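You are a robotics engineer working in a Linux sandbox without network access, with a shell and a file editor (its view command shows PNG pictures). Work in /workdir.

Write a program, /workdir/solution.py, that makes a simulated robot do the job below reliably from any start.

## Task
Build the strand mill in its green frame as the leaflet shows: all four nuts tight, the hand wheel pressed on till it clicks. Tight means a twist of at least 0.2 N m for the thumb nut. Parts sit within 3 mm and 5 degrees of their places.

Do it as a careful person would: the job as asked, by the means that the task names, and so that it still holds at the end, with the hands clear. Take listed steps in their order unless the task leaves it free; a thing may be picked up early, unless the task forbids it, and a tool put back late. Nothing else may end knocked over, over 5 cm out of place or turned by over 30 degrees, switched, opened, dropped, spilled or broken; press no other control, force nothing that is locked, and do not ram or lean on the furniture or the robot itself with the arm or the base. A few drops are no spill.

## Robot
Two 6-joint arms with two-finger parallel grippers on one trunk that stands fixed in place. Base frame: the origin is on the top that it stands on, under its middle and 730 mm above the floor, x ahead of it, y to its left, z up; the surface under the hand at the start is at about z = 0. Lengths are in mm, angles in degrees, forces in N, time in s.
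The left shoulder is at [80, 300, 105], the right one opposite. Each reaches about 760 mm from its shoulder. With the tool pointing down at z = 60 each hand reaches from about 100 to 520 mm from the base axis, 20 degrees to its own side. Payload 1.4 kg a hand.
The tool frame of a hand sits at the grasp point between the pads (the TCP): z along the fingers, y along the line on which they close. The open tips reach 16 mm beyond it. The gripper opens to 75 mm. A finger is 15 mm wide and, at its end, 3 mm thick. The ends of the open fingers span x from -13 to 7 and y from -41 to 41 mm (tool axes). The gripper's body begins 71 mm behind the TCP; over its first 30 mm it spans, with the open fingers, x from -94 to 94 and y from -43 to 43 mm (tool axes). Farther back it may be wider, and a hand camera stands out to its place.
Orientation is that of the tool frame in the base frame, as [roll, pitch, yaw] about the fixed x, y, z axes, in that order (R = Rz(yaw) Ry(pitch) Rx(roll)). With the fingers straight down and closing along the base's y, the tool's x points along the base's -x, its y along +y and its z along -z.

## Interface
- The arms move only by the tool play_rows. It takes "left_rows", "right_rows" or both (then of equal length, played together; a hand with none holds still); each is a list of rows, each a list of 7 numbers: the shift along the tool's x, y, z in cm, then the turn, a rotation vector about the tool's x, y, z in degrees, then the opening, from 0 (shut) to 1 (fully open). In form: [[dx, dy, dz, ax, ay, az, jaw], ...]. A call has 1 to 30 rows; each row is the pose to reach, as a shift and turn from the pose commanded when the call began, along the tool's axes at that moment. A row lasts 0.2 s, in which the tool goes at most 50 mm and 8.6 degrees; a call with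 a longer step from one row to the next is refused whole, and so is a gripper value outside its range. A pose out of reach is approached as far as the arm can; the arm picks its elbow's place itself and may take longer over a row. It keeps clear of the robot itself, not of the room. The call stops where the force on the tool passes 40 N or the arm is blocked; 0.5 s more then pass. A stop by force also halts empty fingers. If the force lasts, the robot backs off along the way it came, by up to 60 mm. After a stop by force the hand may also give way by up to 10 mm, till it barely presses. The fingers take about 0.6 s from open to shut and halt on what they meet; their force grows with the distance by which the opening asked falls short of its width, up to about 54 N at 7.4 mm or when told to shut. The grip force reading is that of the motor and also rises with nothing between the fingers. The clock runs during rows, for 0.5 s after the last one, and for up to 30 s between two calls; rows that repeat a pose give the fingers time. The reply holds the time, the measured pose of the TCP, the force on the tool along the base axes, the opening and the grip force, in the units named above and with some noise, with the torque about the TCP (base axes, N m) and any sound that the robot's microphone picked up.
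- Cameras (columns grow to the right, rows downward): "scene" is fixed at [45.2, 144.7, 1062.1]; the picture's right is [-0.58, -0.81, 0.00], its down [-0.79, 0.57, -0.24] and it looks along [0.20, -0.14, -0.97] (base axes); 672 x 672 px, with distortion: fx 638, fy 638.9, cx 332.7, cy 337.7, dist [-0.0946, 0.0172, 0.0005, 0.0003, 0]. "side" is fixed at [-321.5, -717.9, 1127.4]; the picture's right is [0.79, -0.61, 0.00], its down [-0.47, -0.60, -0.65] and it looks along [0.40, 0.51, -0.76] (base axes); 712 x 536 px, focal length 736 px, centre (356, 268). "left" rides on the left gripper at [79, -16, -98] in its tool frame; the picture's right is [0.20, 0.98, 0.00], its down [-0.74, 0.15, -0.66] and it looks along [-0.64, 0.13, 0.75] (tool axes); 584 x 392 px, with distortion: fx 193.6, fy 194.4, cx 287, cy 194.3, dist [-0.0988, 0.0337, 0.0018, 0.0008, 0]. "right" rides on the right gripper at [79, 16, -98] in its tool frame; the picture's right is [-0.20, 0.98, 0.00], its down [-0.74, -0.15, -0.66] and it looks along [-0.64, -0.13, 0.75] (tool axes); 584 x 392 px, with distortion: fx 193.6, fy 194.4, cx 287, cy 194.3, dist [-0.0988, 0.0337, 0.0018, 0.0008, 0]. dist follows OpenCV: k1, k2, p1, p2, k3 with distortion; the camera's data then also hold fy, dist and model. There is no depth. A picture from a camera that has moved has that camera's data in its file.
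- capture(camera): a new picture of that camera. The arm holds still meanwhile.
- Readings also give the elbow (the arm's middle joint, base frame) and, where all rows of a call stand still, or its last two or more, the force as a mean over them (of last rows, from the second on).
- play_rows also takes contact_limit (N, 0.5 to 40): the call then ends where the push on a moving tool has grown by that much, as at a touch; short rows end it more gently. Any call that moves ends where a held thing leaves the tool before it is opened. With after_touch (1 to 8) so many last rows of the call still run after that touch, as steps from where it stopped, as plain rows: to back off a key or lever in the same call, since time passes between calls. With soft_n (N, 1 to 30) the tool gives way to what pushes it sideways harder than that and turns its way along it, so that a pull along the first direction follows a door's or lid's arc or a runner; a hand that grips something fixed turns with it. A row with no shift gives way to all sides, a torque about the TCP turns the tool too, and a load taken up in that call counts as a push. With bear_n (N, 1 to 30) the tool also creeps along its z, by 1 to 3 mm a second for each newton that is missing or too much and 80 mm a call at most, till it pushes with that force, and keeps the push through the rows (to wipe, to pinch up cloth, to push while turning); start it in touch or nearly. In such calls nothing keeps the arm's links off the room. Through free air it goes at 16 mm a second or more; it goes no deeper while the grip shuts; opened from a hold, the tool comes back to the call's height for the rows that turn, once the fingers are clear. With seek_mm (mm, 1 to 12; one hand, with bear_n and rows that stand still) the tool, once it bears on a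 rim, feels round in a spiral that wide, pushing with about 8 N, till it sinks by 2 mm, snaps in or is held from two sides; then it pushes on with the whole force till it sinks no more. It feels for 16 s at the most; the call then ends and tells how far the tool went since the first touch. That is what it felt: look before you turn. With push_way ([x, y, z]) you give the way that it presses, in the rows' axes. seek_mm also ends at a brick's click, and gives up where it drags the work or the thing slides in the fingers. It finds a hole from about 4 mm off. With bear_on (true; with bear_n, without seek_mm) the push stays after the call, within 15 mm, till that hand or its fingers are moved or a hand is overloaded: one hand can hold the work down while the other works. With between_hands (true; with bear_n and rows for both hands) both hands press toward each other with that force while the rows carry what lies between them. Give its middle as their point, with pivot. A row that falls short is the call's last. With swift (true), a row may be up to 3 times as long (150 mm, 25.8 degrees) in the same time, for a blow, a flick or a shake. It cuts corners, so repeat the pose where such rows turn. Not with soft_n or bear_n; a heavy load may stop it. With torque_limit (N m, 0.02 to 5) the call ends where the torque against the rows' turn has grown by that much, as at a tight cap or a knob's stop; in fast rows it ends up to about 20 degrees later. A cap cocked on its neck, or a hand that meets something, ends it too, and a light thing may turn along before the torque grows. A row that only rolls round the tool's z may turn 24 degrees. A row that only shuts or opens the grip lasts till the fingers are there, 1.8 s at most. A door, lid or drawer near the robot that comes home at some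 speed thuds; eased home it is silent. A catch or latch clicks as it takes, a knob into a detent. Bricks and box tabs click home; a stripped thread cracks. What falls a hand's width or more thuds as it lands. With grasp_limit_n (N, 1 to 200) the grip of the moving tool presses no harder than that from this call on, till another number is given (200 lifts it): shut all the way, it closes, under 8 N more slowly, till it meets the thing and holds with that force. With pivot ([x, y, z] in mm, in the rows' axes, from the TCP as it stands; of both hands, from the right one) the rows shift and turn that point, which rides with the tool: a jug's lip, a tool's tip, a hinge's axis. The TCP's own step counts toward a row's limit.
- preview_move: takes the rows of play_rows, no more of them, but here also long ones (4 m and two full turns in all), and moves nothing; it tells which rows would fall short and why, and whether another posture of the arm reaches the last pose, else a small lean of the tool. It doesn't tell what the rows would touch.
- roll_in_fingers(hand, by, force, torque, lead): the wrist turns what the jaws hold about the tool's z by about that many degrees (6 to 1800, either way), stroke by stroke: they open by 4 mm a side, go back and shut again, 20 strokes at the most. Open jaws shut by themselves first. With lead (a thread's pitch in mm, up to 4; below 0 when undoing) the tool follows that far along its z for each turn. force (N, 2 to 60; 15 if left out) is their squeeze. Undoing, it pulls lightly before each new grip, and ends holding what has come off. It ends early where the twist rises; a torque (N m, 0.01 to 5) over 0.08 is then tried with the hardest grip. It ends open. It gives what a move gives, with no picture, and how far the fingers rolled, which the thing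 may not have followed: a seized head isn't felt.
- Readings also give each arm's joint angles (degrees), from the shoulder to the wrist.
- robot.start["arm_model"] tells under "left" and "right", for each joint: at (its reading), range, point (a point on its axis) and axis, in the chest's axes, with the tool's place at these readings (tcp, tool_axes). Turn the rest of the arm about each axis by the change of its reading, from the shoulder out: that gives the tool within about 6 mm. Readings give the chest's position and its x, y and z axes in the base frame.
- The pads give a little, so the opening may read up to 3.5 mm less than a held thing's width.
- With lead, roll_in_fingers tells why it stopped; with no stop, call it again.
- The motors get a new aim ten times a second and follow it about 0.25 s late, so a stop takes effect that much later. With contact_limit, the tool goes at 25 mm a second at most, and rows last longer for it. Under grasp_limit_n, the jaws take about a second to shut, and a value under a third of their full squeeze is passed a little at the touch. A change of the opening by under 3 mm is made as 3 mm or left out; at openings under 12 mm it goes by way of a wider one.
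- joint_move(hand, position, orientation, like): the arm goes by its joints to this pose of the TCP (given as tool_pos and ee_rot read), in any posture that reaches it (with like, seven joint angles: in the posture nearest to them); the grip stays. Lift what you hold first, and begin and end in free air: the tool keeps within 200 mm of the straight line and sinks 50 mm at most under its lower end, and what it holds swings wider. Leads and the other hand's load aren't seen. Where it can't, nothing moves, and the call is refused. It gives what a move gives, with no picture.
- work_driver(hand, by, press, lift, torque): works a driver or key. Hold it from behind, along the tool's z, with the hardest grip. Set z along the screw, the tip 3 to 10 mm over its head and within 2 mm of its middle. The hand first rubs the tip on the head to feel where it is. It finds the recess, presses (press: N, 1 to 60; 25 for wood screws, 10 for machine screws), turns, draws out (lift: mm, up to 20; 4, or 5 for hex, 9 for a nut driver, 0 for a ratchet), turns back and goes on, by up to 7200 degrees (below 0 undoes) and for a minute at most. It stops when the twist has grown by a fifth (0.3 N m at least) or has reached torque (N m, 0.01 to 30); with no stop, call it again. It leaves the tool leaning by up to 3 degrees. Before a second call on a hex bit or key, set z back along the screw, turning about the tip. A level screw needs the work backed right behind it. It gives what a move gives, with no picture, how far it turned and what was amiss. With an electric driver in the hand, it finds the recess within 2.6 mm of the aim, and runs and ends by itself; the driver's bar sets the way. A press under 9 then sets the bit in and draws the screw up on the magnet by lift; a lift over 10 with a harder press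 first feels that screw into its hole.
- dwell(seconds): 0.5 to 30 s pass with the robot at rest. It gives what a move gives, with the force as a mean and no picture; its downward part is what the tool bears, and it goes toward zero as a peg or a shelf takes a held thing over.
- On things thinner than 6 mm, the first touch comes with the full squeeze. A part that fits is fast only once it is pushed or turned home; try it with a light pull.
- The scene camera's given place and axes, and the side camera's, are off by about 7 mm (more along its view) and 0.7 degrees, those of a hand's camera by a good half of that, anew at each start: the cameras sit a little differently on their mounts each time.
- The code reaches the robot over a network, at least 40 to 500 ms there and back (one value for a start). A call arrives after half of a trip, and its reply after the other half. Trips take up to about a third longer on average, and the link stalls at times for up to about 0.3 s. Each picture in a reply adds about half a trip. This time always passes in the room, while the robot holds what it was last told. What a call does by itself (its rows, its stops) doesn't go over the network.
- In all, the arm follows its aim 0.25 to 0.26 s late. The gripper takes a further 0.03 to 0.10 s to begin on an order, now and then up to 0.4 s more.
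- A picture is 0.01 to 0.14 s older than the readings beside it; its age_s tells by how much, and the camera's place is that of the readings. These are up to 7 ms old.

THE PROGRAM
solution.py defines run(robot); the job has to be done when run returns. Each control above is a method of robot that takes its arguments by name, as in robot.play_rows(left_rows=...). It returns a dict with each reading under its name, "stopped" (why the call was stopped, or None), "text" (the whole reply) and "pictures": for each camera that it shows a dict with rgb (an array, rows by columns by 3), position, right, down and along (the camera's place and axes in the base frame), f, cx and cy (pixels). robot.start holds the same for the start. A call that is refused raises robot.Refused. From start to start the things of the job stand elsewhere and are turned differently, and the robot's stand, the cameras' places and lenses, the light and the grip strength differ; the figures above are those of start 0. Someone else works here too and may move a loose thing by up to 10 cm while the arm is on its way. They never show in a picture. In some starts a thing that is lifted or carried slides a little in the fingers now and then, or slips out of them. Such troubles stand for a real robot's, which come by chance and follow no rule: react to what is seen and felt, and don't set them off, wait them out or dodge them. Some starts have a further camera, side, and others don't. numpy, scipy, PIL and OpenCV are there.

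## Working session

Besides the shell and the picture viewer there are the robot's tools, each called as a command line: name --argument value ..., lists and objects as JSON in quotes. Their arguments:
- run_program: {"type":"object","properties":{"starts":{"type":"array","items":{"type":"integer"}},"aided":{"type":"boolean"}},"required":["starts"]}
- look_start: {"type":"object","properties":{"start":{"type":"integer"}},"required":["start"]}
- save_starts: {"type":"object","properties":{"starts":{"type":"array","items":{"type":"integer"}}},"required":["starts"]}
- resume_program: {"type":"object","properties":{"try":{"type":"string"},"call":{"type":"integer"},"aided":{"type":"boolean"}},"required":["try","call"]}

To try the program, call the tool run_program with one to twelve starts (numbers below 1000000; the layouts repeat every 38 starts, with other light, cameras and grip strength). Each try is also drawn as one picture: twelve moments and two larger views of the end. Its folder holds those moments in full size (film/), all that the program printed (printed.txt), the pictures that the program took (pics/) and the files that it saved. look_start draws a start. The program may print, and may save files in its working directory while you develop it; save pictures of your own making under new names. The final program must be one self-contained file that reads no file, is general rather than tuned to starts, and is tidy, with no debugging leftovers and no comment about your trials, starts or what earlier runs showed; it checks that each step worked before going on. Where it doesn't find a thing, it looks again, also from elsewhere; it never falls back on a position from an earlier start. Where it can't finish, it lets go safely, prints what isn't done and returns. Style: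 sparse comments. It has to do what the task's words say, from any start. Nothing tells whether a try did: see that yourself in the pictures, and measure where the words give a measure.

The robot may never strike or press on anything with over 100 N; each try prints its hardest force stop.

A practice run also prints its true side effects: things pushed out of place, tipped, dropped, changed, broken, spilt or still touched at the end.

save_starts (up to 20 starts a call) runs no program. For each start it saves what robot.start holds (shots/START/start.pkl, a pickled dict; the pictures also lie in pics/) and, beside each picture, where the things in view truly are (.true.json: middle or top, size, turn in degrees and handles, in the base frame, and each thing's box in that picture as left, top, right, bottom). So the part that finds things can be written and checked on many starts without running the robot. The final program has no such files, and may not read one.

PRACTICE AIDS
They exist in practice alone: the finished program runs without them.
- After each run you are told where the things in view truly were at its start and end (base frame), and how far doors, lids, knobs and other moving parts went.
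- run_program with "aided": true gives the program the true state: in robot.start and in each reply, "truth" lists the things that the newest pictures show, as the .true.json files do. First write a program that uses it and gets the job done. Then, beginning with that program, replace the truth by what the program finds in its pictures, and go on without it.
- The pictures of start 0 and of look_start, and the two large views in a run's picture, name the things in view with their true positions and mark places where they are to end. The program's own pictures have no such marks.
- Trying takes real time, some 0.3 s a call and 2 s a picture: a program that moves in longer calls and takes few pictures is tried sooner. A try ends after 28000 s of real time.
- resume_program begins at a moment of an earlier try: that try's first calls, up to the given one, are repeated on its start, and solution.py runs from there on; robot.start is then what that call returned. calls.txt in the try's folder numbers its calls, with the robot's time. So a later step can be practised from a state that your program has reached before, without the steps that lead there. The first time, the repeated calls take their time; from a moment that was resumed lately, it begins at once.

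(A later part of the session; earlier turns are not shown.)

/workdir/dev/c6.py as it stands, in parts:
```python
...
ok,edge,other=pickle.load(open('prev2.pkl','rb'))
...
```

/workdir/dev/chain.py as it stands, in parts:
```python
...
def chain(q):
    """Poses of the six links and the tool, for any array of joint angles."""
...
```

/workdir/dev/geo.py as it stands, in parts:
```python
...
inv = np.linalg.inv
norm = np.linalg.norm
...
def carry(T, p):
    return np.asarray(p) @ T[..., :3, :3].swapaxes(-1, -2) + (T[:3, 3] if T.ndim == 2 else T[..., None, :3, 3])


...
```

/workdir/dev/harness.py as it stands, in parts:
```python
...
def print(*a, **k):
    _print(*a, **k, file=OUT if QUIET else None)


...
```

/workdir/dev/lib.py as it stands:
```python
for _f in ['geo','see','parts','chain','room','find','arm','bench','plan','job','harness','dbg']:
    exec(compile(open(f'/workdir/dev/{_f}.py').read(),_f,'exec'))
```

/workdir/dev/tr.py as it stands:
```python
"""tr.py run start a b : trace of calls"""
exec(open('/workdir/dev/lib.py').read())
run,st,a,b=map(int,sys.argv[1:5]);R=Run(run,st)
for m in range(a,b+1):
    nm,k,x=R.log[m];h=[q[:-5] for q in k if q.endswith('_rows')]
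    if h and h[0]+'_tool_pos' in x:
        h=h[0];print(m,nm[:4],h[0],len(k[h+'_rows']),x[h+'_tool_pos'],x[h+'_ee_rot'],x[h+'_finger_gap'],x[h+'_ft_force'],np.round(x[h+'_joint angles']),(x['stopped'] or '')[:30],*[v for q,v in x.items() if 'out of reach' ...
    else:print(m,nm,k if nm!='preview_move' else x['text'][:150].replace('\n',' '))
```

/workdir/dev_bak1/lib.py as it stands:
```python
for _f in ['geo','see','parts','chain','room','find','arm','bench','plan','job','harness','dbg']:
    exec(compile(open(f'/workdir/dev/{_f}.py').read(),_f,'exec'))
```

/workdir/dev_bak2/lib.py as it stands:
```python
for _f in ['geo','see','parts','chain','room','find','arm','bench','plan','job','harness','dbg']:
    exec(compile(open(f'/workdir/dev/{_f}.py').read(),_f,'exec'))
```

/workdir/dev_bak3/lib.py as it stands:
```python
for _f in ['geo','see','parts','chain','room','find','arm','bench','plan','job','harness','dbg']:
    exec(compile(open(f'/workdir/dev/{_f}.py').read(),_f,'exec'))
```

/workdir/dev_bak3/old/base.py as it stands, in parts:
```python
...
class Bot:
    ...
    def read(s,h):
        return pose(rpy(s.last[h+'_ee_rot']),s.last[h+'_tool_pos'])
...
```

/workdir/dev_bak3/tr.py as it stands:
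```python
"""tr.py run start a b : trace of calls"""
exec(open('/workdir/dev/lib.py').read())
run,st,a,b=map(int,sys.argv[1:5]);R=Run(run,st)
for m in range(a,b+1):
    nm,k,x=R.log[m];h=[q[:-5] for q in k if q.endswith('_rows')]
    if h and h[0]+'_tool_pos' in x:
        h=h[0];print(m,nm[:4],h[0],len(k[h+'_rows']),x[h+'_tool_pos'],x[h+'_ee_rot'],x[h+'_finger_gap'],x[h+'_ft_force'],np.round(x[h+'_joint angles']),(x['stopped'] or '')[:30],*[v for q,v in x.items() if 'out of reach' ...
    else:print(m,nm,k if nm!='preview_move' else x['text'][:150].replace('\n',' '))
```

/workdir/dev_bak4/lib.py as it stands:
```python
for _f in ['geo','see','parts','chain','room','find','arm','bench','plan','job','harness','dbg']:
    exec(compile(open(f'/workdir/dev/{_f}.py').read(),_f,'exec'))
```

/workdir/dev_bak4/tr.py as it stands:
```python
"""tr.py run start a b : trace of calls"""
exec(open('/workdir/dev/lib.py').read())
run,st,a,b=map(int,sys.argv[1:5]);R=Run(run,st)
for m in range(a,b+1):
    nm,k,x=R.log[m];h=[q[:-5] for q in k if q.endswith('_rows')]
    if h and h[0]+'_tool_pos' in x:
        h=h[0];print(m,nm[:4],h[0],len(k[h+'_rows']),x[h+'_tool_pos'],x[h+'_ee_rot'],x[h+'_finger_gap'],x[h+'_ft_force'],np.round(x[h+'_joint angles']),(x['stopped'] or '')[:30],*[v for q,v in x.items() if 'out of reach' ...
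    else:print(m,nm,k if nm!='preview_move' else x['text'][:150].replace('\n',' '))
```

```bash
cd /workdir/dev && python3 tr.py 30 33 694 700 | cut -c1-250; python3 - <<'EOF'
exec(open('/workdir/dev/lib.py').read())
r=Run(30,33);print(r.log[699][2]['text'][:900])
EOF
grep -n "own_room\|may_reach\|allows\|cramp\|parked" *.py | grep -v "^c[0-9]\|^e[0-9]\|^x[0-9]"; cat geo.py | sed -n 1,127p
```

```text
694 play l 4 [160.8, 305.8, 67.1] [-178.1, -23.0, 145.1] 35.0 [-1.5, 0.2, 0.5] [ 15.  -6.   0. 132.  76.  96. -19.] 
695 capture {'camera': 'left'}
696 play l 3 [160.4, 306.3, 56.0] [-178.0, -23.5, 145.5] 35.0 [-1.5, -1.2, 2.0] [ 14.  -5.   0. 134.  74.  96. -18.] 
697 capture {'camera': 'left'}
698 play l 4 [160.6, 306.5, 53.6] [-178.0, -23.5, 145.6] 35.0 [0.2, -1.6, 0.8] [ 14.  -4.   0. 134.  73.  96. -18.]  row 1 (row 1: the arm would meet the robot's body; short by 5.0 mm and 0.0 degrees)
699 joint_move {'hand': 'left', 'position': [160.6, 306.5, 53.6], 'orientation': [-178.0, -23.5, 145.6], 'like': [14.3, -4.3, 0.0, 134.3, 72.8, 96.0, -18.5]}
700 play l 3 [160.8, 306.2, 66.2] [-178.0, -23.4, 145.7] 35.0 [-0.1, 0.4, -1.2] [ 14.  -6.   0. 132.  76.  96. -18.] 
time_s: 646.5
left_tool_pos: [160.6, 306.4, 53.6]
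left_ee_rot: [-178.0, -23.4, 145.6]
left_ft_force: [-0.5, -0.7, 0.2]
left_wrist_torque: [-0.02, 0.0, 0.0]
left_finger_gap: 35.0
left_finger_force: 0.0
left_joint angles: [14.3, -4.3, 0.0, 134.3, 72.8, 95.9, -18.5]
left_elbow: [59.9, 299.9, 367.9]
right_tool_pos: [149.8, -470.2, 324.8]
right_ee_rot: [-178.7, 49.9, 119.2]
right_ft_force: [-0.3, 0.4, -0.3]
right_wrist_torque: [-0.02, 0.0, 0.02]
right_finger_gap: 35.2
right_finger_force: 0.2
right_joint angles: [-61.5, -34.3, 0.0, 89.2, 75.3, 90.7, -0.5]
right_elbow: [-0.8, -186.9, 323.0]
chest position: [0.1, -0.3, 104.9]
chest axes: [[1.0, 0.0, 0.0], [0.0, 1.0, 0.0], [0.0, 0.0, 1.0]]
arm.py:26:        self.parked = np.array([62.0 * self.side, -35, 0, -14, 0, 0])
arm.py:86:    def body(self, parked=False):
arm.py:87:        links = self.foot @ chain(self.parked if parked else joints(inv(self.foot) @ self.tool))
arm.py:156:    def allows(self, qs):
arm.py:159:        if own_room(tools).min() > 50 and norm((self.base @ tools)[:, :2, 3], axis=1).min() > 200:
arm.py:168:    def may_reach(self, tool):
arm.py:172:        stops = [self.q, (self.q[0], *self.parked[1:]), (goal[0] / 2, -10, -10, -30, 0, 0), above, goal]
arm.py:173:        return self.allows(np.vstack([np.linspace(a, b, 7)[1:] for a, b in zip(stops, stops[1:])]))
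arm.py:180:    def is_parked(self):
arm.py:181:        return np.abs(self.q - self.parked).max() < 10
bench.py:37:    def robot_items(self, but=None, parked=False):
bench.py:41:        return items + [item for arm in self.arms if arm is not but for item in arm.body(parked)]
bench.py:48:        """What an arm has to keep clear of: now, or with the other arm parked."""
bench.py:54:                  for solids, T in self.robot_items(arm, parked=not now)]
bench.py:118:                    if (a, b) not in known and not (free(nodes[a], nodes[b], wide) and arm.allows(qs)):
bench.py:133:        if not arm.is_parked():
bench.py:134:            self.travel(arm, arm.foot @ chain(arm.parked)[6])
bench.py:157:        costs += 10 * ramp(own_room(inv(arm.foot) @ tools), 50, 20) + arm.qualms(tools)
bench.py:199:                arm.follow([(swing * arm.side, *arm.parked[1:])])
bench.py:210:            arm.follow([high, (high[0], *arm.parked[1:]), arm.parked])
job.py:266:                         key=lambda option: len(option[1]) + 6 * (not option[0].is_parked()))
p1.py:24:    for a in b.arms:a.origin=inv(Mt)@a.base;a.q=a.parked
p4.py:18:        room=Room([(s,T,0) for s,T in [(FRAME,np.eye(4)),(LEAFLET,b.leaflet)]+b.things([part])+b.robot_items(parked=True)],-9)
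plan.py:71:        self.costs, self.cramp = np.full((2, *self.tools.shape[:2]), np.inf)
plan.py:75:            self.cramp[usable] = own_room(inv(arm.foot) @ self.tools[usable])
plan.py:76:            self.costs[usable] = self.posture_costs(self.tools[usable], self.cramp[usable])
plan.py:79:    def posture_costs(self, tools, cramp):
plan.py:85:        costs += 8 * ramp(tools[:, 2, 0], 0.1, 0.7) + np.where(cramp > 2, 14 * ramp(cramp, 40, 0), np.inf) + arm.qualms(tools)
plan.py:96:            if self.costs[k, g] < np.inf and not self.arm.may_reach(shifted(T, -3 * EZ)):
plan.py:97:                self.costs[self.cramp < self.cramp[k, g] + 1] += 3
plan.py:141:        items = [(FRAME, np.eye(4))] + self.things([part]) + self.robot_items(parked=True)
room.py:73:        return np.minimum(room, own_room(inv(arm.foot) @ tools))
room.py:76:def own_room(tools):
import contextlib
import itertools
from functools import cached_property

import cv2
import numpy as np
from scipy.sparse.csgraph import dijkstra
from scipy.spatial import ConvexHull
from scipy.spatial.transform import Rotation

# ---------------------------------------------------------------- poses (mm, degrees)

EX, EY, EZ = np.eye(3)
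DOWN = np.diag([-1.0, 1.0, -1.0])
inv = np.linalg.inv
norm = np.linalg.norm


def rot(v):
    return Rotation.from_rotvec(v, degrees=True).as_matrix()


def rotvec(R):
    return Rotation.from_matrix(R[..., :3, :3]).as_rotvec(degrees=True)


def pose(p=(0, 0, 0), R=None):
    T = np.eye(4)
    T[:3, 3] = p
    if R is not None:
        T[:3, :3] = R
    return T


def flat(x, y, z=0.0, yaw=0.0):
    return pose((x, y, z), rot(EZ * yaw))


def twist(x):
    T = np.tile(np.eye(4), x.shape[:-1] + (1, 1))
    T[..., :3, :3], T[..., :3, 3] = rot(x[..., 3:]), x[..., :3]
    return T


def untwist(T):
    return np.concatenate([T[..., :3, 3], rotvec(T)], -1)


def carry(T, p):
    return np.asarray(p) @ T[..., :3, :3].swapaxes(-1, -2) + (T[:3, 3] if T.ndim == 2 else T[..., None, :3, 3])


def shifted(T, d):
    return pose(d) @ T


def heading(T):
    return np.degrees(np.arctan2(T[1, 0], T[0, 0]))


def unit(v):
    return v / np.maximum(norm(v, axis=-1, keepdims=True), 1e-9)


def ramp(x, a, b):
    return np.clip((x - a) / (b - a), 0, 1)


# ---------------------------------------------------------------- shapes

class Solid:
    """A convex solid, less any convex cuts."""

    def __init__(self, points, paint, bevel=0.0, cuts=()):
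        self.points = np.asarray(points, float)
        self.paint, self.bevel, self.cuts = paint, bevel, cuts
        hull = ConvexHull(self.points)
        planes = np.unique(hull.equations.round(6), axis=0)
        self.normals, self.offsets = planes[:, :3], -planes[:, 3]
        self.middle = (self.points.min(0) + self.points.max(0)) / 2
        self.radius = norm(self.points - self.middle, axis=1).max()
        edges = []
        for i, around in enumerate(hull.neighbors):
            for k, j in enumerate(around):
                n, m = hull.equations[i, :3], hull.equations[j, :3]
                if j > i and n @ m < 0.99999:
                    edges.append([*self.points[np.delete(hull.simplices[i], k)], n, m])
        self.edges = np.array(edges)

    def span(self, eye, rays):
        slope = rays @ self.normals.T
        slope[np.abs(slope) < 1e-9] = 1e-9
        t = (self.offsets - self.normals @ eye) / slope
        near, far = np.where(slope < 0, t, -1e9), np.where(slope > 0, t, 1e9)
        return near.max(1), far.min(1), self.normals[near.argmax(1)], self.normals[far.argmin(1)]

    def hit(self, eye, rays):
        near, far, normal, _ = self.span(eye, rays)
        spans = [cut.span(eye, rays) for cut in self.cuts]
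        for enter, leave, _, wall in spans * min(2, len(spans)):
            inside = (enter <= near + 1e-4) & (leave > near)
            near, normal = np.where(inside, leave, near), np.where(inside[:, None], -wall, normal)
        return np.where((near < far - 1e-3) & (near > 0), near, np.inf), normal


def prism(outline, lo, hi, paint=None, axis=2, **more):
    points = np.array([[a, b, c] for a, b in outline for c in (lo, hi)])
    return Solid(points[:, ([2, 0, 1], [0, 2, 1], [0, 1, 2])[axis]], paint, **more)


def box(xs, ys, zs, paint=None, **more):
    return prism([(x, y) for x in xs for y in ys], *zs, paint, **more)


def ring(a, b, r, sides=24, phase=0.0):
    angles = np.radians(phase + np.arange(sides) * 360 / sides)
    return np.c_[a + r * np.cos(angles), b + r * np.sin(angles)]


def pm(x):
    return -x, x


def wire(solids, spacing):
    """Points along the edges of solids."""
    points = np.vstack([np.linspace(a, b, int(norm(b - a) / spacing) + 2) for s in solids for a, b, _, _ in s.edges])
    return points[np.unique(np.round(points / spacing * 2), axis=0, return_index=True)[1]]
```

```bash
cd /workdir/dev && cat > c8.py <<'EOF'
exec(open('c6.py').read().split("if __name__")[0])
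def own(q,gap):
    links=chain(q);pts=np.tile(np.array([(0,1,7),(0,-1,7),(78,20,-136),(78,-20,-136),(-29,0,-67)],float),(len(q),1,1));pts[:,0,1]+=gap/2;pts[:,1,1]-=gap/2
    p=carry(links[:,6],pts);upper=carry(inv(links[:,1]),p);p[...,1]=(p[...,1]+300)%600-300
    rods=((upper,(0,0,9),(0,0,264),11),(p,(0,0,0),(0,0,116),0),(p,(0,-85,23),(0,85,23),18))
    return np.min([norm(x-np.clip(x,lo,hi),axis=-1)+t-(71,71,82,82,129) for x,lo,hi,t in rods],(0,-1))
for h in ('right','left'):
  o=ok[h];e=edge[h]
  for sel in (lambda j:j<.9,lambda j:j>=.9):
    oo=o[sel(o[:,6])];ee=e[sel(e[:,14])]
    for G in (0,1):
        print(h,G,len(oo),len(ee),'ok',np.sort(own(oo[:,:6],oo[:,6]*75 if G else 75))[:12].round(),'bad',np.sort(own(ee[:,6:12],ee[:,14]*75 if G else 75))[-12:].round() if len(ee) else '')
e=other['left'];print('other',np.percentile(own(e[:,6:12],e[:,14]*75),(0,5,25,50,75)))
EOF
python3 c8.py
```

```text
right 0 982 25 ok [-16. -14. -13. -12. -12. -10. -10. -10. -10. -10.  -8.  -7.] bad [-15. -15. -15. -14. -13. -13. -13. -12.  -9.  -9.  -6.  72.]
right 1 982 25 ok [-13.  -6.  -4.  -3.  -3.  -3.  -3.  -2.  -1.  -0.   0.   0.] bad [-13. -12. -12. -12. -11. -10.  -9.  -9.  -9.  -8.  -6.  72.]
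right 0 12557 1606 ok [-29. -28. -28. -27. -27. -26. -26. -26. -26. -26. -26. -25.] bad [ 6.  7.  9. 11. 12. 12. 29. 29. 54. 67. 74. 75.]
right 1 12557 1606 ok [-29. -28. -28. -27. -27. -26. -26. -26. -26. -26. -26. -25.] bad [ 6.  7.  9. 11. 12. 12. 29. 29. 54. 67. 74. 75.]
left 0 2700 12 ok [-19. -19. -17. -11. -10.  -7.  -6.  -6.  -6.  -5.  -5.  -4.] bad [-21. -16. -11.  -9.  -8.  -7.  -7.  -6.  -3.  -2.  12.  93.]
left 1 2700 12 ok [-19. -19. -17. -11. -10.  -7.  -6.  -6.  -6.  -5.  -5.  -4.] bad [-21. -16. -11.  -9.  -8.  -7.  -7.  -6.  -3.  -2.  12.  93.]
left 0 1646 13 ok [-18. -17.  -6.  -3.  -3.  -3.  -3.  -2.  -2.  -1.  -1.   0.] bad [-19. -18. -17. -16. -10.  -7.  -6.  -5.  -5.  -3.   7.  75.]
left 1 1646 13 ok [-18. -17.  -6.  -3.  -3.  -3.  -3.  -2.  -2.  -1.  -1.   0.] bad [-19. -18. -17. -16. -10.  -7.  -6.  -5.  -5.  -3.   7.  75.]
other [ 56.55  77.18 103.68 125.58 148.93]
```

```bash
cd /workdir/dev && grep -n "^# 113\|^# 114" ../runs/030_start18/out.txt; sed -n '/^wheel/,/TROUBLE 1275/p' ../runs/030_start18/out.txt | cut -c1-220 | head -70; cat show.py
```

```text
698:# 1140 done t=1969
wheel ['snap'] [ -9.2 -20.1   7. ] push 3.0 [ 1.    3.01 -2.15]
# 1140 done t=1969
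>> TROUBLE 1201 no strand guide is to be seen
  spot strand guide [ -32.02 -321.86    3.  ] m48 s0.52 h0.89 1203
>> part strand guide [ -32.02 -321.86    3.  ] -6 0.0 0.52 0.89 1203
  spot strand guide [-47.8   10.44  61.16] m0 s0.00 h-1.00 1203
  review strand guide [ -32.02 -321.86    3.  ] 0.53
  recognise 1212 [('stran', '0.31/35', '0.0'), ('stran', '0.30/20', '0.0'), ('stran', '0.17/8', '0.0')]
  recognise 1214 [('stran', '0.31/35 0.15/5', '0.0'), ('stran', '0.32/37 0.02/0', '0.0'), ('stran', '0.29/30 0.10/0', '0.0')]
  recognise 1216 [('stran', '0.24/22 0.29/34 0.05/0', '0.0'), ('stran', '0.31/35 0.15/5 0.12/0', '0.0'), ('stran', '0.32/37 0.02/0 0.02/0', '0.0')]
forget strand guide [ -32.02 -321.86    3.  ] 1216
  spot strand guide [ -27.36 -322.45    3.  ] m22 s0.24 h0.93 1216
  spot strand guide [ -28.48 -331.33    3.  ] m35 s0.31 h0.92 1216
  spot strand guide [ -34.7  -330.03    3.  ] m35 s0.31 h0.93 1216
  spot strand guide [ -31.89 -308.59    3.  ] m27 s0.27 h0.90 1216
  spot strand guide [-46.23   0.16  65.28] m0 s0.00 h-0.00 1216
# 1216 done t=2113
  spot strand guide [-47.8   10.44  61.16] m0 s0.00 h-1.00 1218
  spot strand guide [ -29.82 -323.03    3.  ] m22 s0.31 h0.15 1221
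  spot strand guide [-47.8   10.44  61.16] m0 s0.00 h-1.00 1221
  spot strand guide [-47.8   10.44  61.16] m0 s0.00 h-1.00 1224
  spot strand guide [ -36.05 -322.88    3.  ] m35 s0.39 h0.89 1235
  spot strand guide [-46.74  -8.17  65.62] m0 s0.00 h0.00 1240
  spot strand guide [-65.18   3.51  55.12] m0 s0.00 h-0.00 1243
  spot strand guide [  -7.88 -290.55   20.  ] m0 s0.19 h-0.17 1245
  spot strand guide [-58.75  -4.14  51.78] m0 s0.00 h-1.00 1245
  spot strand guide [-46.83   3.81  65.78] m0 s0.00 h-0.75 1252
  spot strand guide [-68.89   6.02  52.8 ] m0 s0.00 h-1.00 1256
  spot strand guide [-64.53 -15.28  65.43] m0 s0.00 h-0.00 1259
  spot strand guide [-45.89   9.33  63.84] m0 s0.00 h-0.42 1262
  spot strand guide [-58.   0.  57.] m0 s0.00 h-1.00 1264
>> TROUBLE 1275 no strand guide is to be seen
"""show.py run start cols scale crop(WxH|0) n1 n2 | a-b ... [raw]"""
exec(open('/workdir/dev/lib.py').read())
a=sys.argv[1:];raw='raw' in a
if raw:a.remove('raw')
R=Run(a[0],a[1]);ns=[]
for x in a[5:]:
    ns+=R.pics(*map(int,x.split('-'))) if '-' in x else [int(x)]
crop=None if a[4]=='0' else tuple(map(int,a[4].split('x'))) if 'x' in a[4] else int(a[4])
mont([R.draw(n,float(a[3]),crop,dots=not raw) for n in ns],int(a[2]));print(ns)
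```

```bash
cd /workdir/dev && python3 show.py 30 18 2 1.3 0 1212 1214 1216 1235 raw; cat find.py parts.py
```

```text
[1212, 1214, 1216, 1235]

# ---------------------------------------------------------------- finding things that stand on the table

ASKEW = 14.0
SHEET_LEAN = pose(R=rot(EY * 28))
LEAFLET = [prism([(-6, 0), (195, 0), (195, 30), (150, 272), (136, 272)], -213, 213, "steel", axis=1)]


def placed(solids, T):
    return [Solid(carry(T, s.points), s.paint, s.bevel, placed(s.cuts, T)) for s in solids]


class Holder:
    """A wooden holder with the parts that lie on it at first."""

    def __init__(self, solids, paint, radius, height, parts, span):
        self.solids, self.paint, self.radius, self.height, self.parts, self.span = solids, paint, radius, height, parts, span
        self.full = solids + [s for kind, T in parts for s in placed(kind.solids, T)]


HOLDERS = (Holder(CRADLE, "red", 12, 25, [(STEEL, pose((-32, 0, 25))), (RED, pose((32, 0, 25)))], 360),
           Holder(STAND, "blue", 5, 55, [(GUIDE, pose((0, 0, 46)))], 180),
           Holder(RACK, "wood", 12, 10, [(BAR, pose((0, y, 18))) for y in pm(29)], 180))


def blobs(shot, paint, z, least, most, allowed):
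    """Middles, on the plane z, of patches of a paint that are between so many mm thick; the thickest first."""
    mask = ((shot.masks[paint] > 0.4) & ~shot.hidden).astype(np.uint8)
    mask = cv2.morphologyEx(mask, cv2.MORPH_CLOSE, np.ones((3, 3), np.uint8))
    depth = cv2.GaussianBlur(cv2.distanceTransform(mask, cv2.DIST_L2, 5), (0, 0), 1)
    rows, columns = np.nonzero((depth == cv2.dilate(depth, np.ones((7, 7)))) & (depth > 1.2))
    points = shot.on_plane(np.c_[columns, rows], z)
    thick = depth[rows, columns] * carry(inv(shot.T), points)[:, 2] / shot.focal[0]
    out = []
    for k in np.argsort(-thick):
        if least < thick[k] < most and allowed(points[k]) and all(norm(points[k] - p) > 14 for p in out):
            out.append(points[k])
    return out


def table_doubt(T, mm=12, degrees=10, loose=1.0):
    """The twists of a thing that stands on the table, or that may be so much looser in its height and tilt."""
    upright = pose(R=T[:3, :3].T)
    return adjoint(upright) @ np.diag([mm, mm, min(2 * loose, 8), 0.5 * loose, 0.5 * loose, degrees])


def guesses(shot, solids, rest, point, yaws, reach, middle=(0, 0, 0)):
    """Level poses near the ray to a point, as (gain, share, pose), by how well they cover their paints."""
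    view = inv(shot.T)
    point = shot.on_plane(shot.project(point), carry(rest, middle)[2])
    pixels = int(reach * shot.focal[0] / max(carry(view, point)[2], 40)) + 2
    for yaw in yaws:
        T = flat(*point[:2], 0, yaw) @ flat(-middle[0], -middle[1]) @ rest
        gain, share, moved = cover(shot, solids, view @ T, pixels)
        anchor = carry(T, middle)
        yield gain, share, shifted(T, shot.on_plane(shot.pixels(carry(moved, middle)), anchor[2]) - anchor)


def settle_on(shot, solids, T, reaches, others=(), loose=1.0):
    """Fits a thing that stands level, or lies askew; the fit gets its pose and a merit."""
    fit = Fit(shot, [(solids, inv(shot.T) @ T)] + list(others), 0, table_doubt(T, loose=loose), reaches)
    fit.place, fit.askew = shot.T @ fit.T, loose == ASKEW
    if not fit.askew:
        spot = shot.on_plane(shot.pixels(fit.T[:3, 3]), T[2, 3])
        fit.place = pose(spot, rot(EZ * rotvec(fit.place @ inv(T))[2]) @ T[:3, :3])
    fit.gain, fit.share, _ = cover(shot, solids, fit.T, 0)
    fit.merit = fit.count * (1 - 0.12 / max(fit.score, 0.12)) * ramp(fit.share, 0, 0.15)
    return fit


def best_fit(shot, solids, rest, points, yaws, reach, tries=3, others=(), loose=1.0, middle=(0, 0, 0)):
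    starts = []
    for _, share, T in sorted((g for p in points for g in guesses(shot, solids, rest, p, yaws, reach, middle)),
                              key=lambda g: -g[0]):
        if share > 0.05 and len(starts) < tries and all(
                norm(T[:3, 3] - S[:3, 3]) > 25 or 20 < norm(rotvec(T @ inv(S))) % 180 < 160 or yaws[-1] > 180
                and norm(rotvec(T @ inv(S))) > 20 for S in starts):
            starts.append(T)
    if solids is STEEL.solids:  # its bright stripe may pass for an edge
        starts += [T @ pose(EX * x) for T in starts[:2] for x in pm(7)]
    near = starts and shot.focal[0] > 0.7 * norm(starts[0][:3, 3] - shot.T[:3, 3])
    reaches = (6, 4, 3, 2) if near or len(solids) > 2 else (3, 2, 2)
    fits = [settle_on(shot, solids, T, (8,) * (loose == ASKEW) + reaches, others, loose) for T in starts]
    return max(fits, key=lambda f: f.merit, default=None)


def leaflet_merit(shot, places):
    """The leaflet shows as three rows of four pictures with clear gutters; places are rows of x, y and heading."""
    marks = carry(SHEET_LEAN, [(0, y + dy, z + dz) for y in (-151, -50, 50, 151) for z in (36, 124, 212)
                               for dy, dz in ((0, 0), (-46, 5), (46, 5), (0, 45))])
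    light = cv2.GaussianBlur(shot.rgb.mean(2), (0, 0), 1.5)
    paper = cv2.morphologyEx(light, cv2.MORPH_CLOSE, np.ones((51, 51), np.uint8))
    ink = cv2.GaussianBlur(np.clip(1 - light / (paper + 0.01), 0, 0.4), (0, 0), 2.5)
    out = []
    for part in np.array_split(places, len(places) // 2000 + 1):
        c, s = np.cos(np.radians(part[:, 2:])), np.sin(np.radians(part[:, 2:]))
        p = np.stack([part[:, :1] + c * marks[:, 0] - s * marks[:, 1], part[:, 1:2] + s * marks[:, 0] + c * marks[:, 1],
                      marks[:, 2] + 0 * c], -1)
        uv = shot.project(p)
        column, row = np.clip(uv.round().astype(int), 0, shot.size - 1).transpose(2, 0, 1)
        seen = (shot.shows(uv) & ~shot.hidden[row, column]).reshape(len(p), 12, 4)
        dark = ink[row, column].reshape(len(p), 12, 4)
        gutter = (dark * seen)[..., 1:].sum(2) / np.maximum(seen[..., 1:].sum(2), 1)
        out.append((np.clip(dark[..., 0] - gutter - 0.08, -0.12, 0.12) * seen[..., 0] * (seen.sum(2) > 2)).sum(1))
    return np.concatenate(out)


def find_leaflet(shots):
    places = np.mgrid[70:330:12, -330:330:12, -28:29:7].reshape(3, -1).T.astype(float)
    places = places[np.argsort(-sum(leaflet_merit(shot, places) for shot in shots))[:20]]
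    places = (places[:, None] + np.mgrid[-8:9:4, -8:9:4, -4:5:2].reshape(3, -1).T).reshape(-1, 3)
    merits = sum(leaflet_merit(shot, places) for shot in shots)
    x, y, yaw = places[merits.argmax()]
    return flat(x, y, 0, yaw), merits.max()


def find_holder(shot, holder, allowed):
    points = blobs(shot, holder.paint, holder.height, holder.radius / 4, holder.radius * 3, allowed)
    middle = next((s.middle for s in holder.full if s.paint == holder.paint and holder.paint != "wood"), np.zeros(3))
    return best_fit(shot, holder.full, np.eye(4), points[:8], range(0, holder.span, 15), 35, middle=middle, loose=2)


# For each paint: the height and least and most thickness of its patches, and the paints that look like it.
PATCHES = {"brass": (13, 4, 22, ("wood", "brown")), "black": (12, 5, 22, ("steel",)), "brown": (25, 10, 36, ("wood", "brass")),
           "red": (15, 7, 22, ()), "blue": (5, 8, 28, ()), "steel": (8, 0, 0, PAINTS)}


def busy_spots(shot, z, allowed, count=14):
    """Places on the plane z with the most edges round them that nothing known accounts for."""
    busy = cv2.GaussianBlur(norm(shot.edges, axis=2) ** 3 * ~shot.hidden, (0, 0), 8)
    rows, columns = np.nonzero((busy == cv2.dilate(busy, np.ones((9, 9)))) & (busy > 0.04))
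    out = []
    for point in shot.on_plane(np.c_[columns, rows], z)[np.argsort(-busy[rows, columns])]:
        if len(out) < count and allowed(point) and all(norm(point - p) > 30 for p in out):
            out.append(point)
    return out


def unchanged(shot, earlier):
    """Where two shots of a fixed camera both show the same, for some way round."""
    change = np.abs(cv2.GaussianBlur(shot.rgb - earlier.rgb, (0, 0), 1)).max(2) > 0.1
    return cv2.dilate(np.uint8(change | shot.hidden | earlier.hidden), np.ones((13, 13), np.uint8)) == 0


def ribbed(shot, T):
    """How much the light changes across the upper face of a standing brass block, given in the camera."""
    up = np.sign(inv(T)[2, 3])
    points = np.array([[(x, y, 13 * up) for y in (-3, 0, 3)] for x in np.arange(-6.5, 7)])
    light = shot.colours(shot.pixels(carry(T, points.reshape(-1, 3))).reshape(-1, 3, 2)).mean((1, 2))
    return np.ptp(light) / light.mean()


def weigh(shot, fit, kind, odds):
    fit.kind, fit.odds, fit.merit = kind, odds, fit.merit * odds
    if kind is BRASS and abs(fit.place[2, 2]) > 0.9 and (ribbed(shot, fit.T) > 0.25) != (fit.place[2, 2] > 0):
        fit.merit *= 0.3
    return fit


def plausible(fit, astray):
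    if fit.kind.paint == "steel":
        return fit.score > 0.17 and fit.share > 0.35
    return fit.score > (0.2 if fit.kind is BRASS else 0.35 if fit.kind is WHEEL else 0.42 if astray else 0.6) and fit.share > 0.12


def identify(shot, kinds, point, reach, things, tumbled=False, hunches=()):
    """Fits of the part at a point among known things, the likeliest first."""
    fits, others = [], [(solids, inv(shot.T) @ T) for solids, T in things]
    room = Room([(solids, T, 0.0) for solids, T in things])
    nearest = min(hull(solids).distance(carry(inv(T), point)[None], 200) for solids, T in things)
    for kind in kinds:
        usual = 2 if kind is BRASS else 1
        ways = [(rest, 1.0, 1.0 if k < usual else 0.6 if kind is BAR else 0.85) for k, rest in enumerate(kind.rests) if tumbled or k < usual]
        if tumbled and nearest < kind.size + 5:
            ways += [(shifted(rest, EZ * 11), ASKEW, odds ** 3 * 0.85) for rest, _, odds in ways]
        for rest, loose, odds in ways:
            fit = best_fit(shot, kind.solids, rest, [point], kind.yaws(rest, 15 if kind.size < 35 else 10), reach, 4, others, loose)
            if fit:
                gap = room.distance(kind.solids, fit.place[None])[0]
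                fits.append((kind, odds * (1 - 0.6 * tumbled * (ramp(gap, 3, 7) + ramp(gap, -1.5, -3))), fit))
        for T in (T for other, T in hunches if other is kind):
            if norm(np.cross(T[:3, 3] - shot.T[:3, 3], unit(point - shot.T[:3, 3]))) < reach + kind.size:
                T = shot.T @ cover(shot, kind.solids, inv(shot.T) @ T, 8)[2]
                fits.append((kind, 0.95, settle_on(shot, kind.solids, T, (6, 4, 3, 2), others, ASKEW)))
    for kind, odds, fit in fits:
        weigh(shot, fit, kind, odds)
    return sorted((fit for _, _, fit in fits), key=lambda f: -f.merit)

# ---------------------------------------------------------------- the kit, in the mill's axes:
# x from the guide's pocket toward the towers, y along the rollers (the wheel is at -y), z up

TOWER_Y, STUD_X, SLOT_Z, POST_Z, STUD_Z, POCKET_X = 45.0, 26.0, 45.3, 128.3, 147.2, -58.0
SHAFT_END = -78.5
TIP, PAD = 16.0, 6.0


def frame_shape():
    solids = [box((-74.8, 49.8), pm(79.8), (0.6, 11.2), "green", bevel=1.5),
              box((-68, -48), pm(27), (11.2, 31.9), "green", bevel=1.5, cuts=[box((-61.6, -54.4), pm(20.6), (16, 31.9))])]
    for s in (-1, 1):
        ys = s * 39, s * 51
        solids.append(box(pm(37), ys, (11.2, SLOT_Z), "green", bevel=1.5))
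        for t in (-1, 1):
            solids += [box((t * 10.3, t * 37), ys, (SLOT_Z, POST_Z), "green", bevel=1.5),
                       prism(ring(t * STUD_X, s * TOWER_Y, 2.9, 16), POST_Z, STUD_Z, "steel"),
                       prism(ring(t * 50.5 - 12.5, s * 68, 6.7, 6), 11.2, 15.9, "steel")]
    return solids


def block_shape(height, paint, grooves):
    cuts = [box((s * 9.9, s * 14.4), pm(6.42), pm(height / 2)) for s in (-1, 1)]
    cuts += [prism([(x, s * (height / 2 + z)) for x, z in ring(0, 0, 5.5, 20) if z < 1e-6], *pm(9.35), axis=1)
             for s in grooves]
    return [box(pm(14.4), pm(9.35), pm(height / 2), paint, bevel=0.4, cuts=cuts)]


def roller_shape(paint, end):
    return [prism(ring(0, 0, 15, 32), -34, 34, paint, axis=1, bevel=0.5),
            prism(ring(0, 0, 5), end, 56.5, "steel", axis=1, bevel=0.8)]


def bore(x, y, r, lo, hi, axis=2):
    return prism(ring(x, y, r, 16), lo, hi, axis=axis)


FRAME = frame_shape()
CRADLE = [box(pm(55), pm(60), (0, 6), "wood")] + [
    box(pm(52), (s * 42, s * 50), (6, 26), "wood", cuts=[box((x - 6, x + 6), (s * 42, s * 50), (20, 26)) for x in pm(32)])
    for s in (-1, 1)]
RACK = [box(pm(29), pm(52), (0, 4.6), "wood")] + [box((s * 12, s * 18), pm(50), (4.6, 14), "wood") for s in (-1, 1)]
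STAND = [box(pm(16), pm(36), (0, 19.8), "wood", bevel=1)]


def turns(axis, count):
    return np.array([pose(R=rot(axis * 360 * k / count)) for k in range(count)])


def product(a, b):
    return (a[:, None] @ b).reshape(-1, 4, 4)


class Kind:
    """A sort of part: its shape, the turns that leave it the same, how it can lie and how it can be pinched."""

    def __init__(self, name, solids, same, rests, pinches, mass=0.0):
        self.name, self.solids, self.same, self.mass = name, solids, same, mass
        self.paint = solids[0].paint
        self.corners = np.vstack([s.points for s in solids])
        self.size = norm(self.corners, axis=1).max()
        self.rests = [pose(EZ * -(self.corners @ rot(v).T)[:, 2].min(), rot(v)) for v in rests]
        grasps, widths, costs = [], [], []
        for axis, width, spot, cost in pinches:
            along = EY if axis[2] else EZ
            start = np.column_stack([np.cross(axis, along), axis, along])
            for angle in np.arange(0, 360, 7.5):
                R = rot(axis * angle) @ start
                grasps.append(pose(np.array(spot) - (TIP - PAD) * R[:, 2], R))
                widths.append(width)
                costs.append(cost)
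        self.grasps, self.widths, self.costs = np.array(grasps), np.array(widths), np.array(costs)

    def yaws(self, rest, step):
        """The headings that make a difference to a part that lies so."""
        up = rest[2, :3]
        return range(0, 360 // (self.same[:, :3, :3] @ up @ up > 0.999).sum(), step)

    def turnover(self, A, B):
        """The angle between the ways up of two poses of the part."""
        return np.degrees(np.arccos(np.clip(((A @ self.same)[:, 2, :3] @ B[2, :3]).max(), -1, 1)))

    def apart(self, A, B):
        """Distance and angle between two poses of the part."""
        return norm(A[:3, 3] - B[:3, 3]), norm(rotvec(inv(A) @ B @ self.same), axis=1).min()


def block_pinches(height, ends):
    return [(EY, 18.8, (0, 0, s * (height / 2 - depth)), 0.0) for s in ends for depth in (4, 7)] + [
        (EY, 18.8, (0, 0, 0), 0.5), (EX, 29, (0, 0, 0), 6.0), (EZ, height, (0, 0, 0), 6.0)]


HALF_X, HALF_Y, HALF_Z = (turns(axis, 2) for axis in np.eye(3))
UPRIGHT, OVER, ON_X, ON_Y = (0, 0, 0), (0, 180, 0), (0, 90, 0), (90, 0, 0)
BRASS = Kind("brass block", block_shape(26, "brass", (1,)), HALF_Z, (UPRIGHT, OVER, ON_X, ON_Y),
             block_pinches(26, (1, -1)), 0.09)
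SPACER = Kind("spacer block", block_shape(31, "black", (1, -1)), product(HALF_Z, HALF_Y), (UPRIGHT, ON_X, ON_Y),
              block_pinches(31, (1,)))
STEEL = Kind("steel roller", roller_shape("steel", SHAFT_END), turns(EY, 36), (UPRIGHT,),
             [(s * EX, 30, (0, y, 0), abs(y) / 10) for s in (1, -1) for y in (0, -10, 10)], 0.4)
RED = Kind("red roller", roller_shape("red", -56.5), product(turns(EY, 36), HALF_Z), (UPRIGHT,),
           [(EX, 30, (0, y, 0), abs(y) / 10) for y in (0, -10, 10)], 0.12)
BAR = Kind("clamp bar", [box(pm(38), pm(9), pm(4), "steel", bevel=0.5, cuts=[bore(x, 0, 3.9, -4, 4) for x in pm(STUD_X)])],
           product(HALF_Z, HALF_Y), (UPRIGHT, ON_Y),
           [(EY, 18, (0, 0, 3), 0.0), (EY, 18, (7, 0, 3), 4.0), (EY, 18, (0, 0, 5.5), 4.0), (EZ, 8, (0, 4, 0), 6.0)], 0.08)
NUT = Kind("thumb nut", [prism(ring(0, 0, 13, 12, 15), -3, 8, "black", cuts=[bore(0, 0, 3.3, -3, 8)]),
                         prism(ring(0, 0, 7, 16), -8, -3, "black", cuts=[bore(0, 0, 3.3, -8, -3)])],
           turns(EZ, 12), (UPRIGHT, (42, 0, 0), ON_Y, OVER), [(EY, 25.1, (0, 0, z), cost) for z, cost in ((2, 0.0), (-1.5, 5.0))])
WHEEL = Kind("hand wheel", [prism(ring(0, 0, 27, 40), -7.5, 7.5, "brown", bevel=1.7),
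                            prism(ring(0, 0, 11), -24.5, -7.5, "brown", bevel=1.9, cuts=[bore(0, 0, 5, -24.5, -7.5)])],
             turns(EZ, 36), (UPRIGHT, (46, 0, 0), ON_Y, OVER), [(EY, 54, (0, 0, 0), 0.0), (EY, 22, (0, 0, -18), 12.0)])
GUIDE = Kind("strand guide", [box(pm(3), pm(20), pm(41), "blue", bevel=0.5,
                                  cuts=[bore(y, 30, 2.25, -3, 3, axis=0) for y in (-12, 0, 12)])],
             HALF_Z, (ON_X, ON_Y), [(EY, 40, (x, 0, z), x) for x in (0, 4.5, 6.5) for z in (32, 20)]
             + [(EX, 6, (0, 0, 30), 1.0), (EX, 6, (0, 10, 20), 6.0)])
```

View /workdir/m1.png

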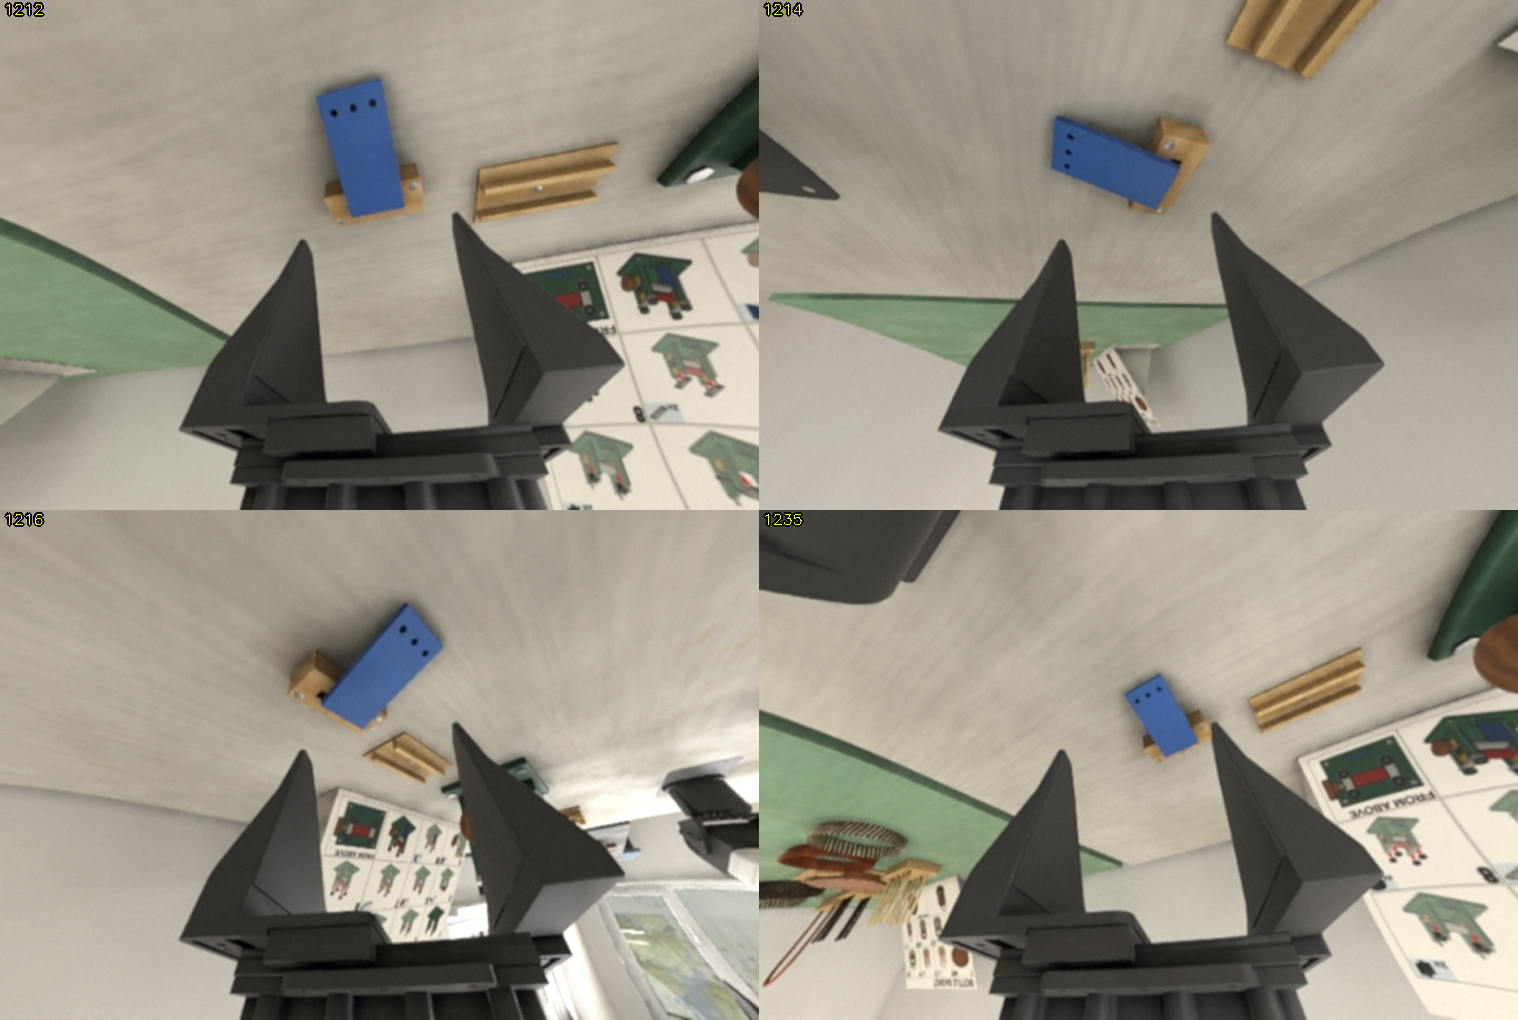

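```bash
cd /workdir/dev && grep -n "^holder\|^part\|^leaflet\|spot strand" ../runs/030_start18/out.txt | head -20; python3 - <<'EOF'
exec(open('/workdir/dev/lib.py').read())
r=Run(30,18);last=None
for n in sorted(r.log):
    for t in r.log[n][2].get('truth') or []:
        if 'guide' in t['name']:
            cur=(tuple(np.round(t['centre'])),round(t['tilt']))
            if cur!=last: print(n,r.log[n][2].get('time_s'),cur,'prev seen',seen if last else '')
            last=cur;seen=n
EOF
python3 tr.py 30 18 1 30 | cut -c1-160
```

```text
3:leaflet [138.  14.] 3.0000000000000004 1.4400000000000004
4:holder red [-50.33 333.81] -0.03587147656067758 0.63 0.78
5:holder wood [  30.41 -184.73] 0.07683229756300188 0.61 0.85
7:part brass block [-33.65 169.16  13.  ] 85 1.0 0.84 0.43 3
9:part brass block [ 61.63 261.36  13.  ] 129 1.0 0.89 0.52 3
11:part brass block [ 56.48 144.39  13.  ] -167 -1.0 0.57 0.38 3
13:part brass block [ 20.01 195.09  13.  ] 5 -1.0 0.53 0.33 3
15:part spacer block [-190.23  -42.96   15.5 ] 21 1.0 0.90 0.61 3
17:part spacer block [ 87.69 -87.97  15.5 ] 163 1.0 0.88 0.63 3
19:part thumb nut [-117.7   121.22    8.  ] 11 1.0 1.01 0.71 3
21:part thumb nut [-100.86 -212.2     8.  ] -1 1.0 1.00 0.86 3
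23:part thumb nut [  70.87 -286.55    8.  ] 1 1.0 1.04 0.84 3
25:part thumb nut [ -50.11 -454.62    8.  ] 14 1.0 1.07 0.86 3
32:part hand wheel [ -70.96 -140.44   24.5 ] -2 1.0 0.81 0.77 3
41:leaflet [134.   2.] 3.0000000000000004 6.830168059269588
700:  spot strand guide [ -32.02 -321.86    3.  ] m48 s0.52 h0.89 1203
702:  spot strand guide [-47.8   10.44  61.16] m0 s0.00 h-1.00 1203
708:  spot strand guide [ -27.36 -322.45    3.  ] m22 s0.24 h0.93 1216
709:  spot strand guide [ -28.48 -331.33    3.  ] m35 s0.31 h0.92 1216
710:  spot strand guide [ -34.7  -330.03    3.  ] m35 s0.31 h0.93 1216
0 0.0 ((np.float64(335.0), np.float64(-310.0), np.float64(46.0)), 0) prev seen 
397 326.2 ((np.float64(329.0), np.float64(-314.0), np.float64(48.0)), 13) prev seen 396
399 328.7 ((np.float64(329.0), np.float64(-313.0), np.float64(47.0)), 11) prev seen 398
400 330.6 ((np.float64(329.0), np.float64(-312.0), np.float64(47.0)), 12) prev seen 399
401 332.6 ((np.float64(328.0), np.float64(-313.0), np.float64(47.0)), 12) prev seen 400
402 334.7 ((np.float64(328.0), np.float64(-314.0), np.float64(48.0)), 14) prev seen 401
403 340.3 ((np.float64(325.0), np.float64(-315.0), np.float64(51.0)), 18) prev seen 402
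404 345.6 ((np.float64(323.0), np.float64(-315.0), np.float64(53.0)), 21) prev seen 403
405 346.8 ((np.float64(322.0), np.float64(-315.0), np.float64(53.0)), 22) prev seen 404
406 348.1 ((np.float64(321.0), np.float64(-315.0), np.float64(54.0)), 23) prev seen 405
407 350.1 ((np.float64(297.0), np.float64(-308.0), np.float64(16.0)), 108) prev seen 406
408 353.5 ((np.float64(296.0), np.float64(-308.0), np.float64(16.0)), 108) prev seen 407
1 play l 18 [147.6, 464.3, 319.7] [179.8, 48.6, -118.1] 74.9 [-0.5, 0.0, 1.1] [-62. -35.   0.  90.  76.  90.   0.] 
2 play r 18 [146.1, -464.3, 319.1] [179.9, 48.6, 117.4] 74.9 [0.2, 1.5, -2.0] [-62. -35.   0.  90.  76.  90.   0.] 
3 capture {'camera': 'scene'}
4 play l 18 [260.3, 68.5, 209.8] [179.9, 29.5, 133.3] 74.9 [-1.1, 1.3, -1.7] [50. -8.  0. 94. 64. 92.  2.] 
5 capture {'camera': 'left'}
6 play l 17 [145.5, 460.7, 314.9] [178.3, 47.2, -120.4] 74.9 [1.4, -0.4, -0.4] [-61. -35.   0.  90.  78.  90.  -1.] 
7 play r 18 [254.3, -81.5, 217.1] [-179.8, 29.6, -134.1] 74.9 [-1.9, -0.8, -1.6] [ 49. -10.   0.  95.  66.  92.   3.] 
8 capture {'camera': 'right'}
9 play r 17 [143.8, -467.8, 310.3] [-178.0, 45.5, 118.1] 74.9 [1.3, 1.1, 1.6] [-62. -33.   0.  90.  78.  92.   0.] 
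10 play l 19 [295.7, 46.1, 188.8] [179.8, 18.0, 132.4] 74.9 [-1.2, 1.6, -2.4] [47. 11.  0. 77. 74. 90. -0.] 
11 capture {'camera': 'left'}
12 play l 10 [321.6, 105.5, 160.3] [-178.9, 38.9, 93.6] 74.9 [2.2, -1.6, 1.6] [ 26.  -2.   0. 102.  60.  56. -55.] 
13 capture {'camera': 'left'}
14 play l 16 [244.7, 16.4, 161.9] [176.6, 38.9, 170.5] 74.9 [0.5, 0.4, 0.5] [ 68.   2.   0.  98.  61. 124.  54.] 
15 capture {'camera': 'left'}
16 play l 19 [145.7, 461.1, 314.0] [178.3, 47.3, -120.5] 74.9 [1.2, 0.7, -3.0] [-61. -35.   0.  91.  77.  90.  -1.] 
17 play r 19 [297.1, -36.5, 190.0] [-177.7, 16.6, -131.8] 74.9 [1.4, 1.5, 2.1] [49. 15.  0. 72. 76. 93.  1.] 
18 capture {'camera': 'right'}
19 play r 9 [243.7, -5.2, 163.5] [-173.9, 39.3, -168.3] 74.9 [-0.2, 3.4, 0.9] [ 70.   5.   0.  94.  64. 126.  54.] 
20 capture {'camera': 'right'}
21 play r 16 [321.5, -96.3, 162.8] [177.7, 36.9, -94.0] 74.9 [-0.4, -0.4, 2.0] [ 28.   0.   0.  98.  62.  58. -53.] 
22 capture {'camera': 'right'}
23 play r 22 [137.9, -458.5, 308.3] [-177.2, 45.5, 119.3] 74.9 [0.2, 0.6, -1.3] [-62. -35.   0.  91.  79.  92.  -1.] 
24 capture {'camera': 'scene'}
25 play l 8 [27.2, 482.9, 319.1] [179.6, 48.6, -80.5] 74.9 [0.3, -1.3, -1.1] [-100.  -35.    0.   90.   76.   90.   -0.] 
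26 play r 8 [26.9, -482.0, 319.5] [-179.8, 48.6, 80.1] 74.9 [0.9, -0.3, -1.9] [-100.  -35.    0.   90.   77.   90.   -0.] 
27 capture {'camera': 'scene'}
28 play l 13 [237.6, 362.5, 320.5] [179.8, 49.1, -160.2] 74.9 [1.0, -1.0, -1.5] [-18. -35.   0.  90.  76.  91.   1.] 
29 play r 13 [236.2, -364.0, 321.0] [-180.0, 49.4, 160.3] 74.9 [-0.4, -1.0, 0.3] [-20. -35.   0.  90.  76.  90.  -0.] 
30 capture {'camera': 'scene'}
```

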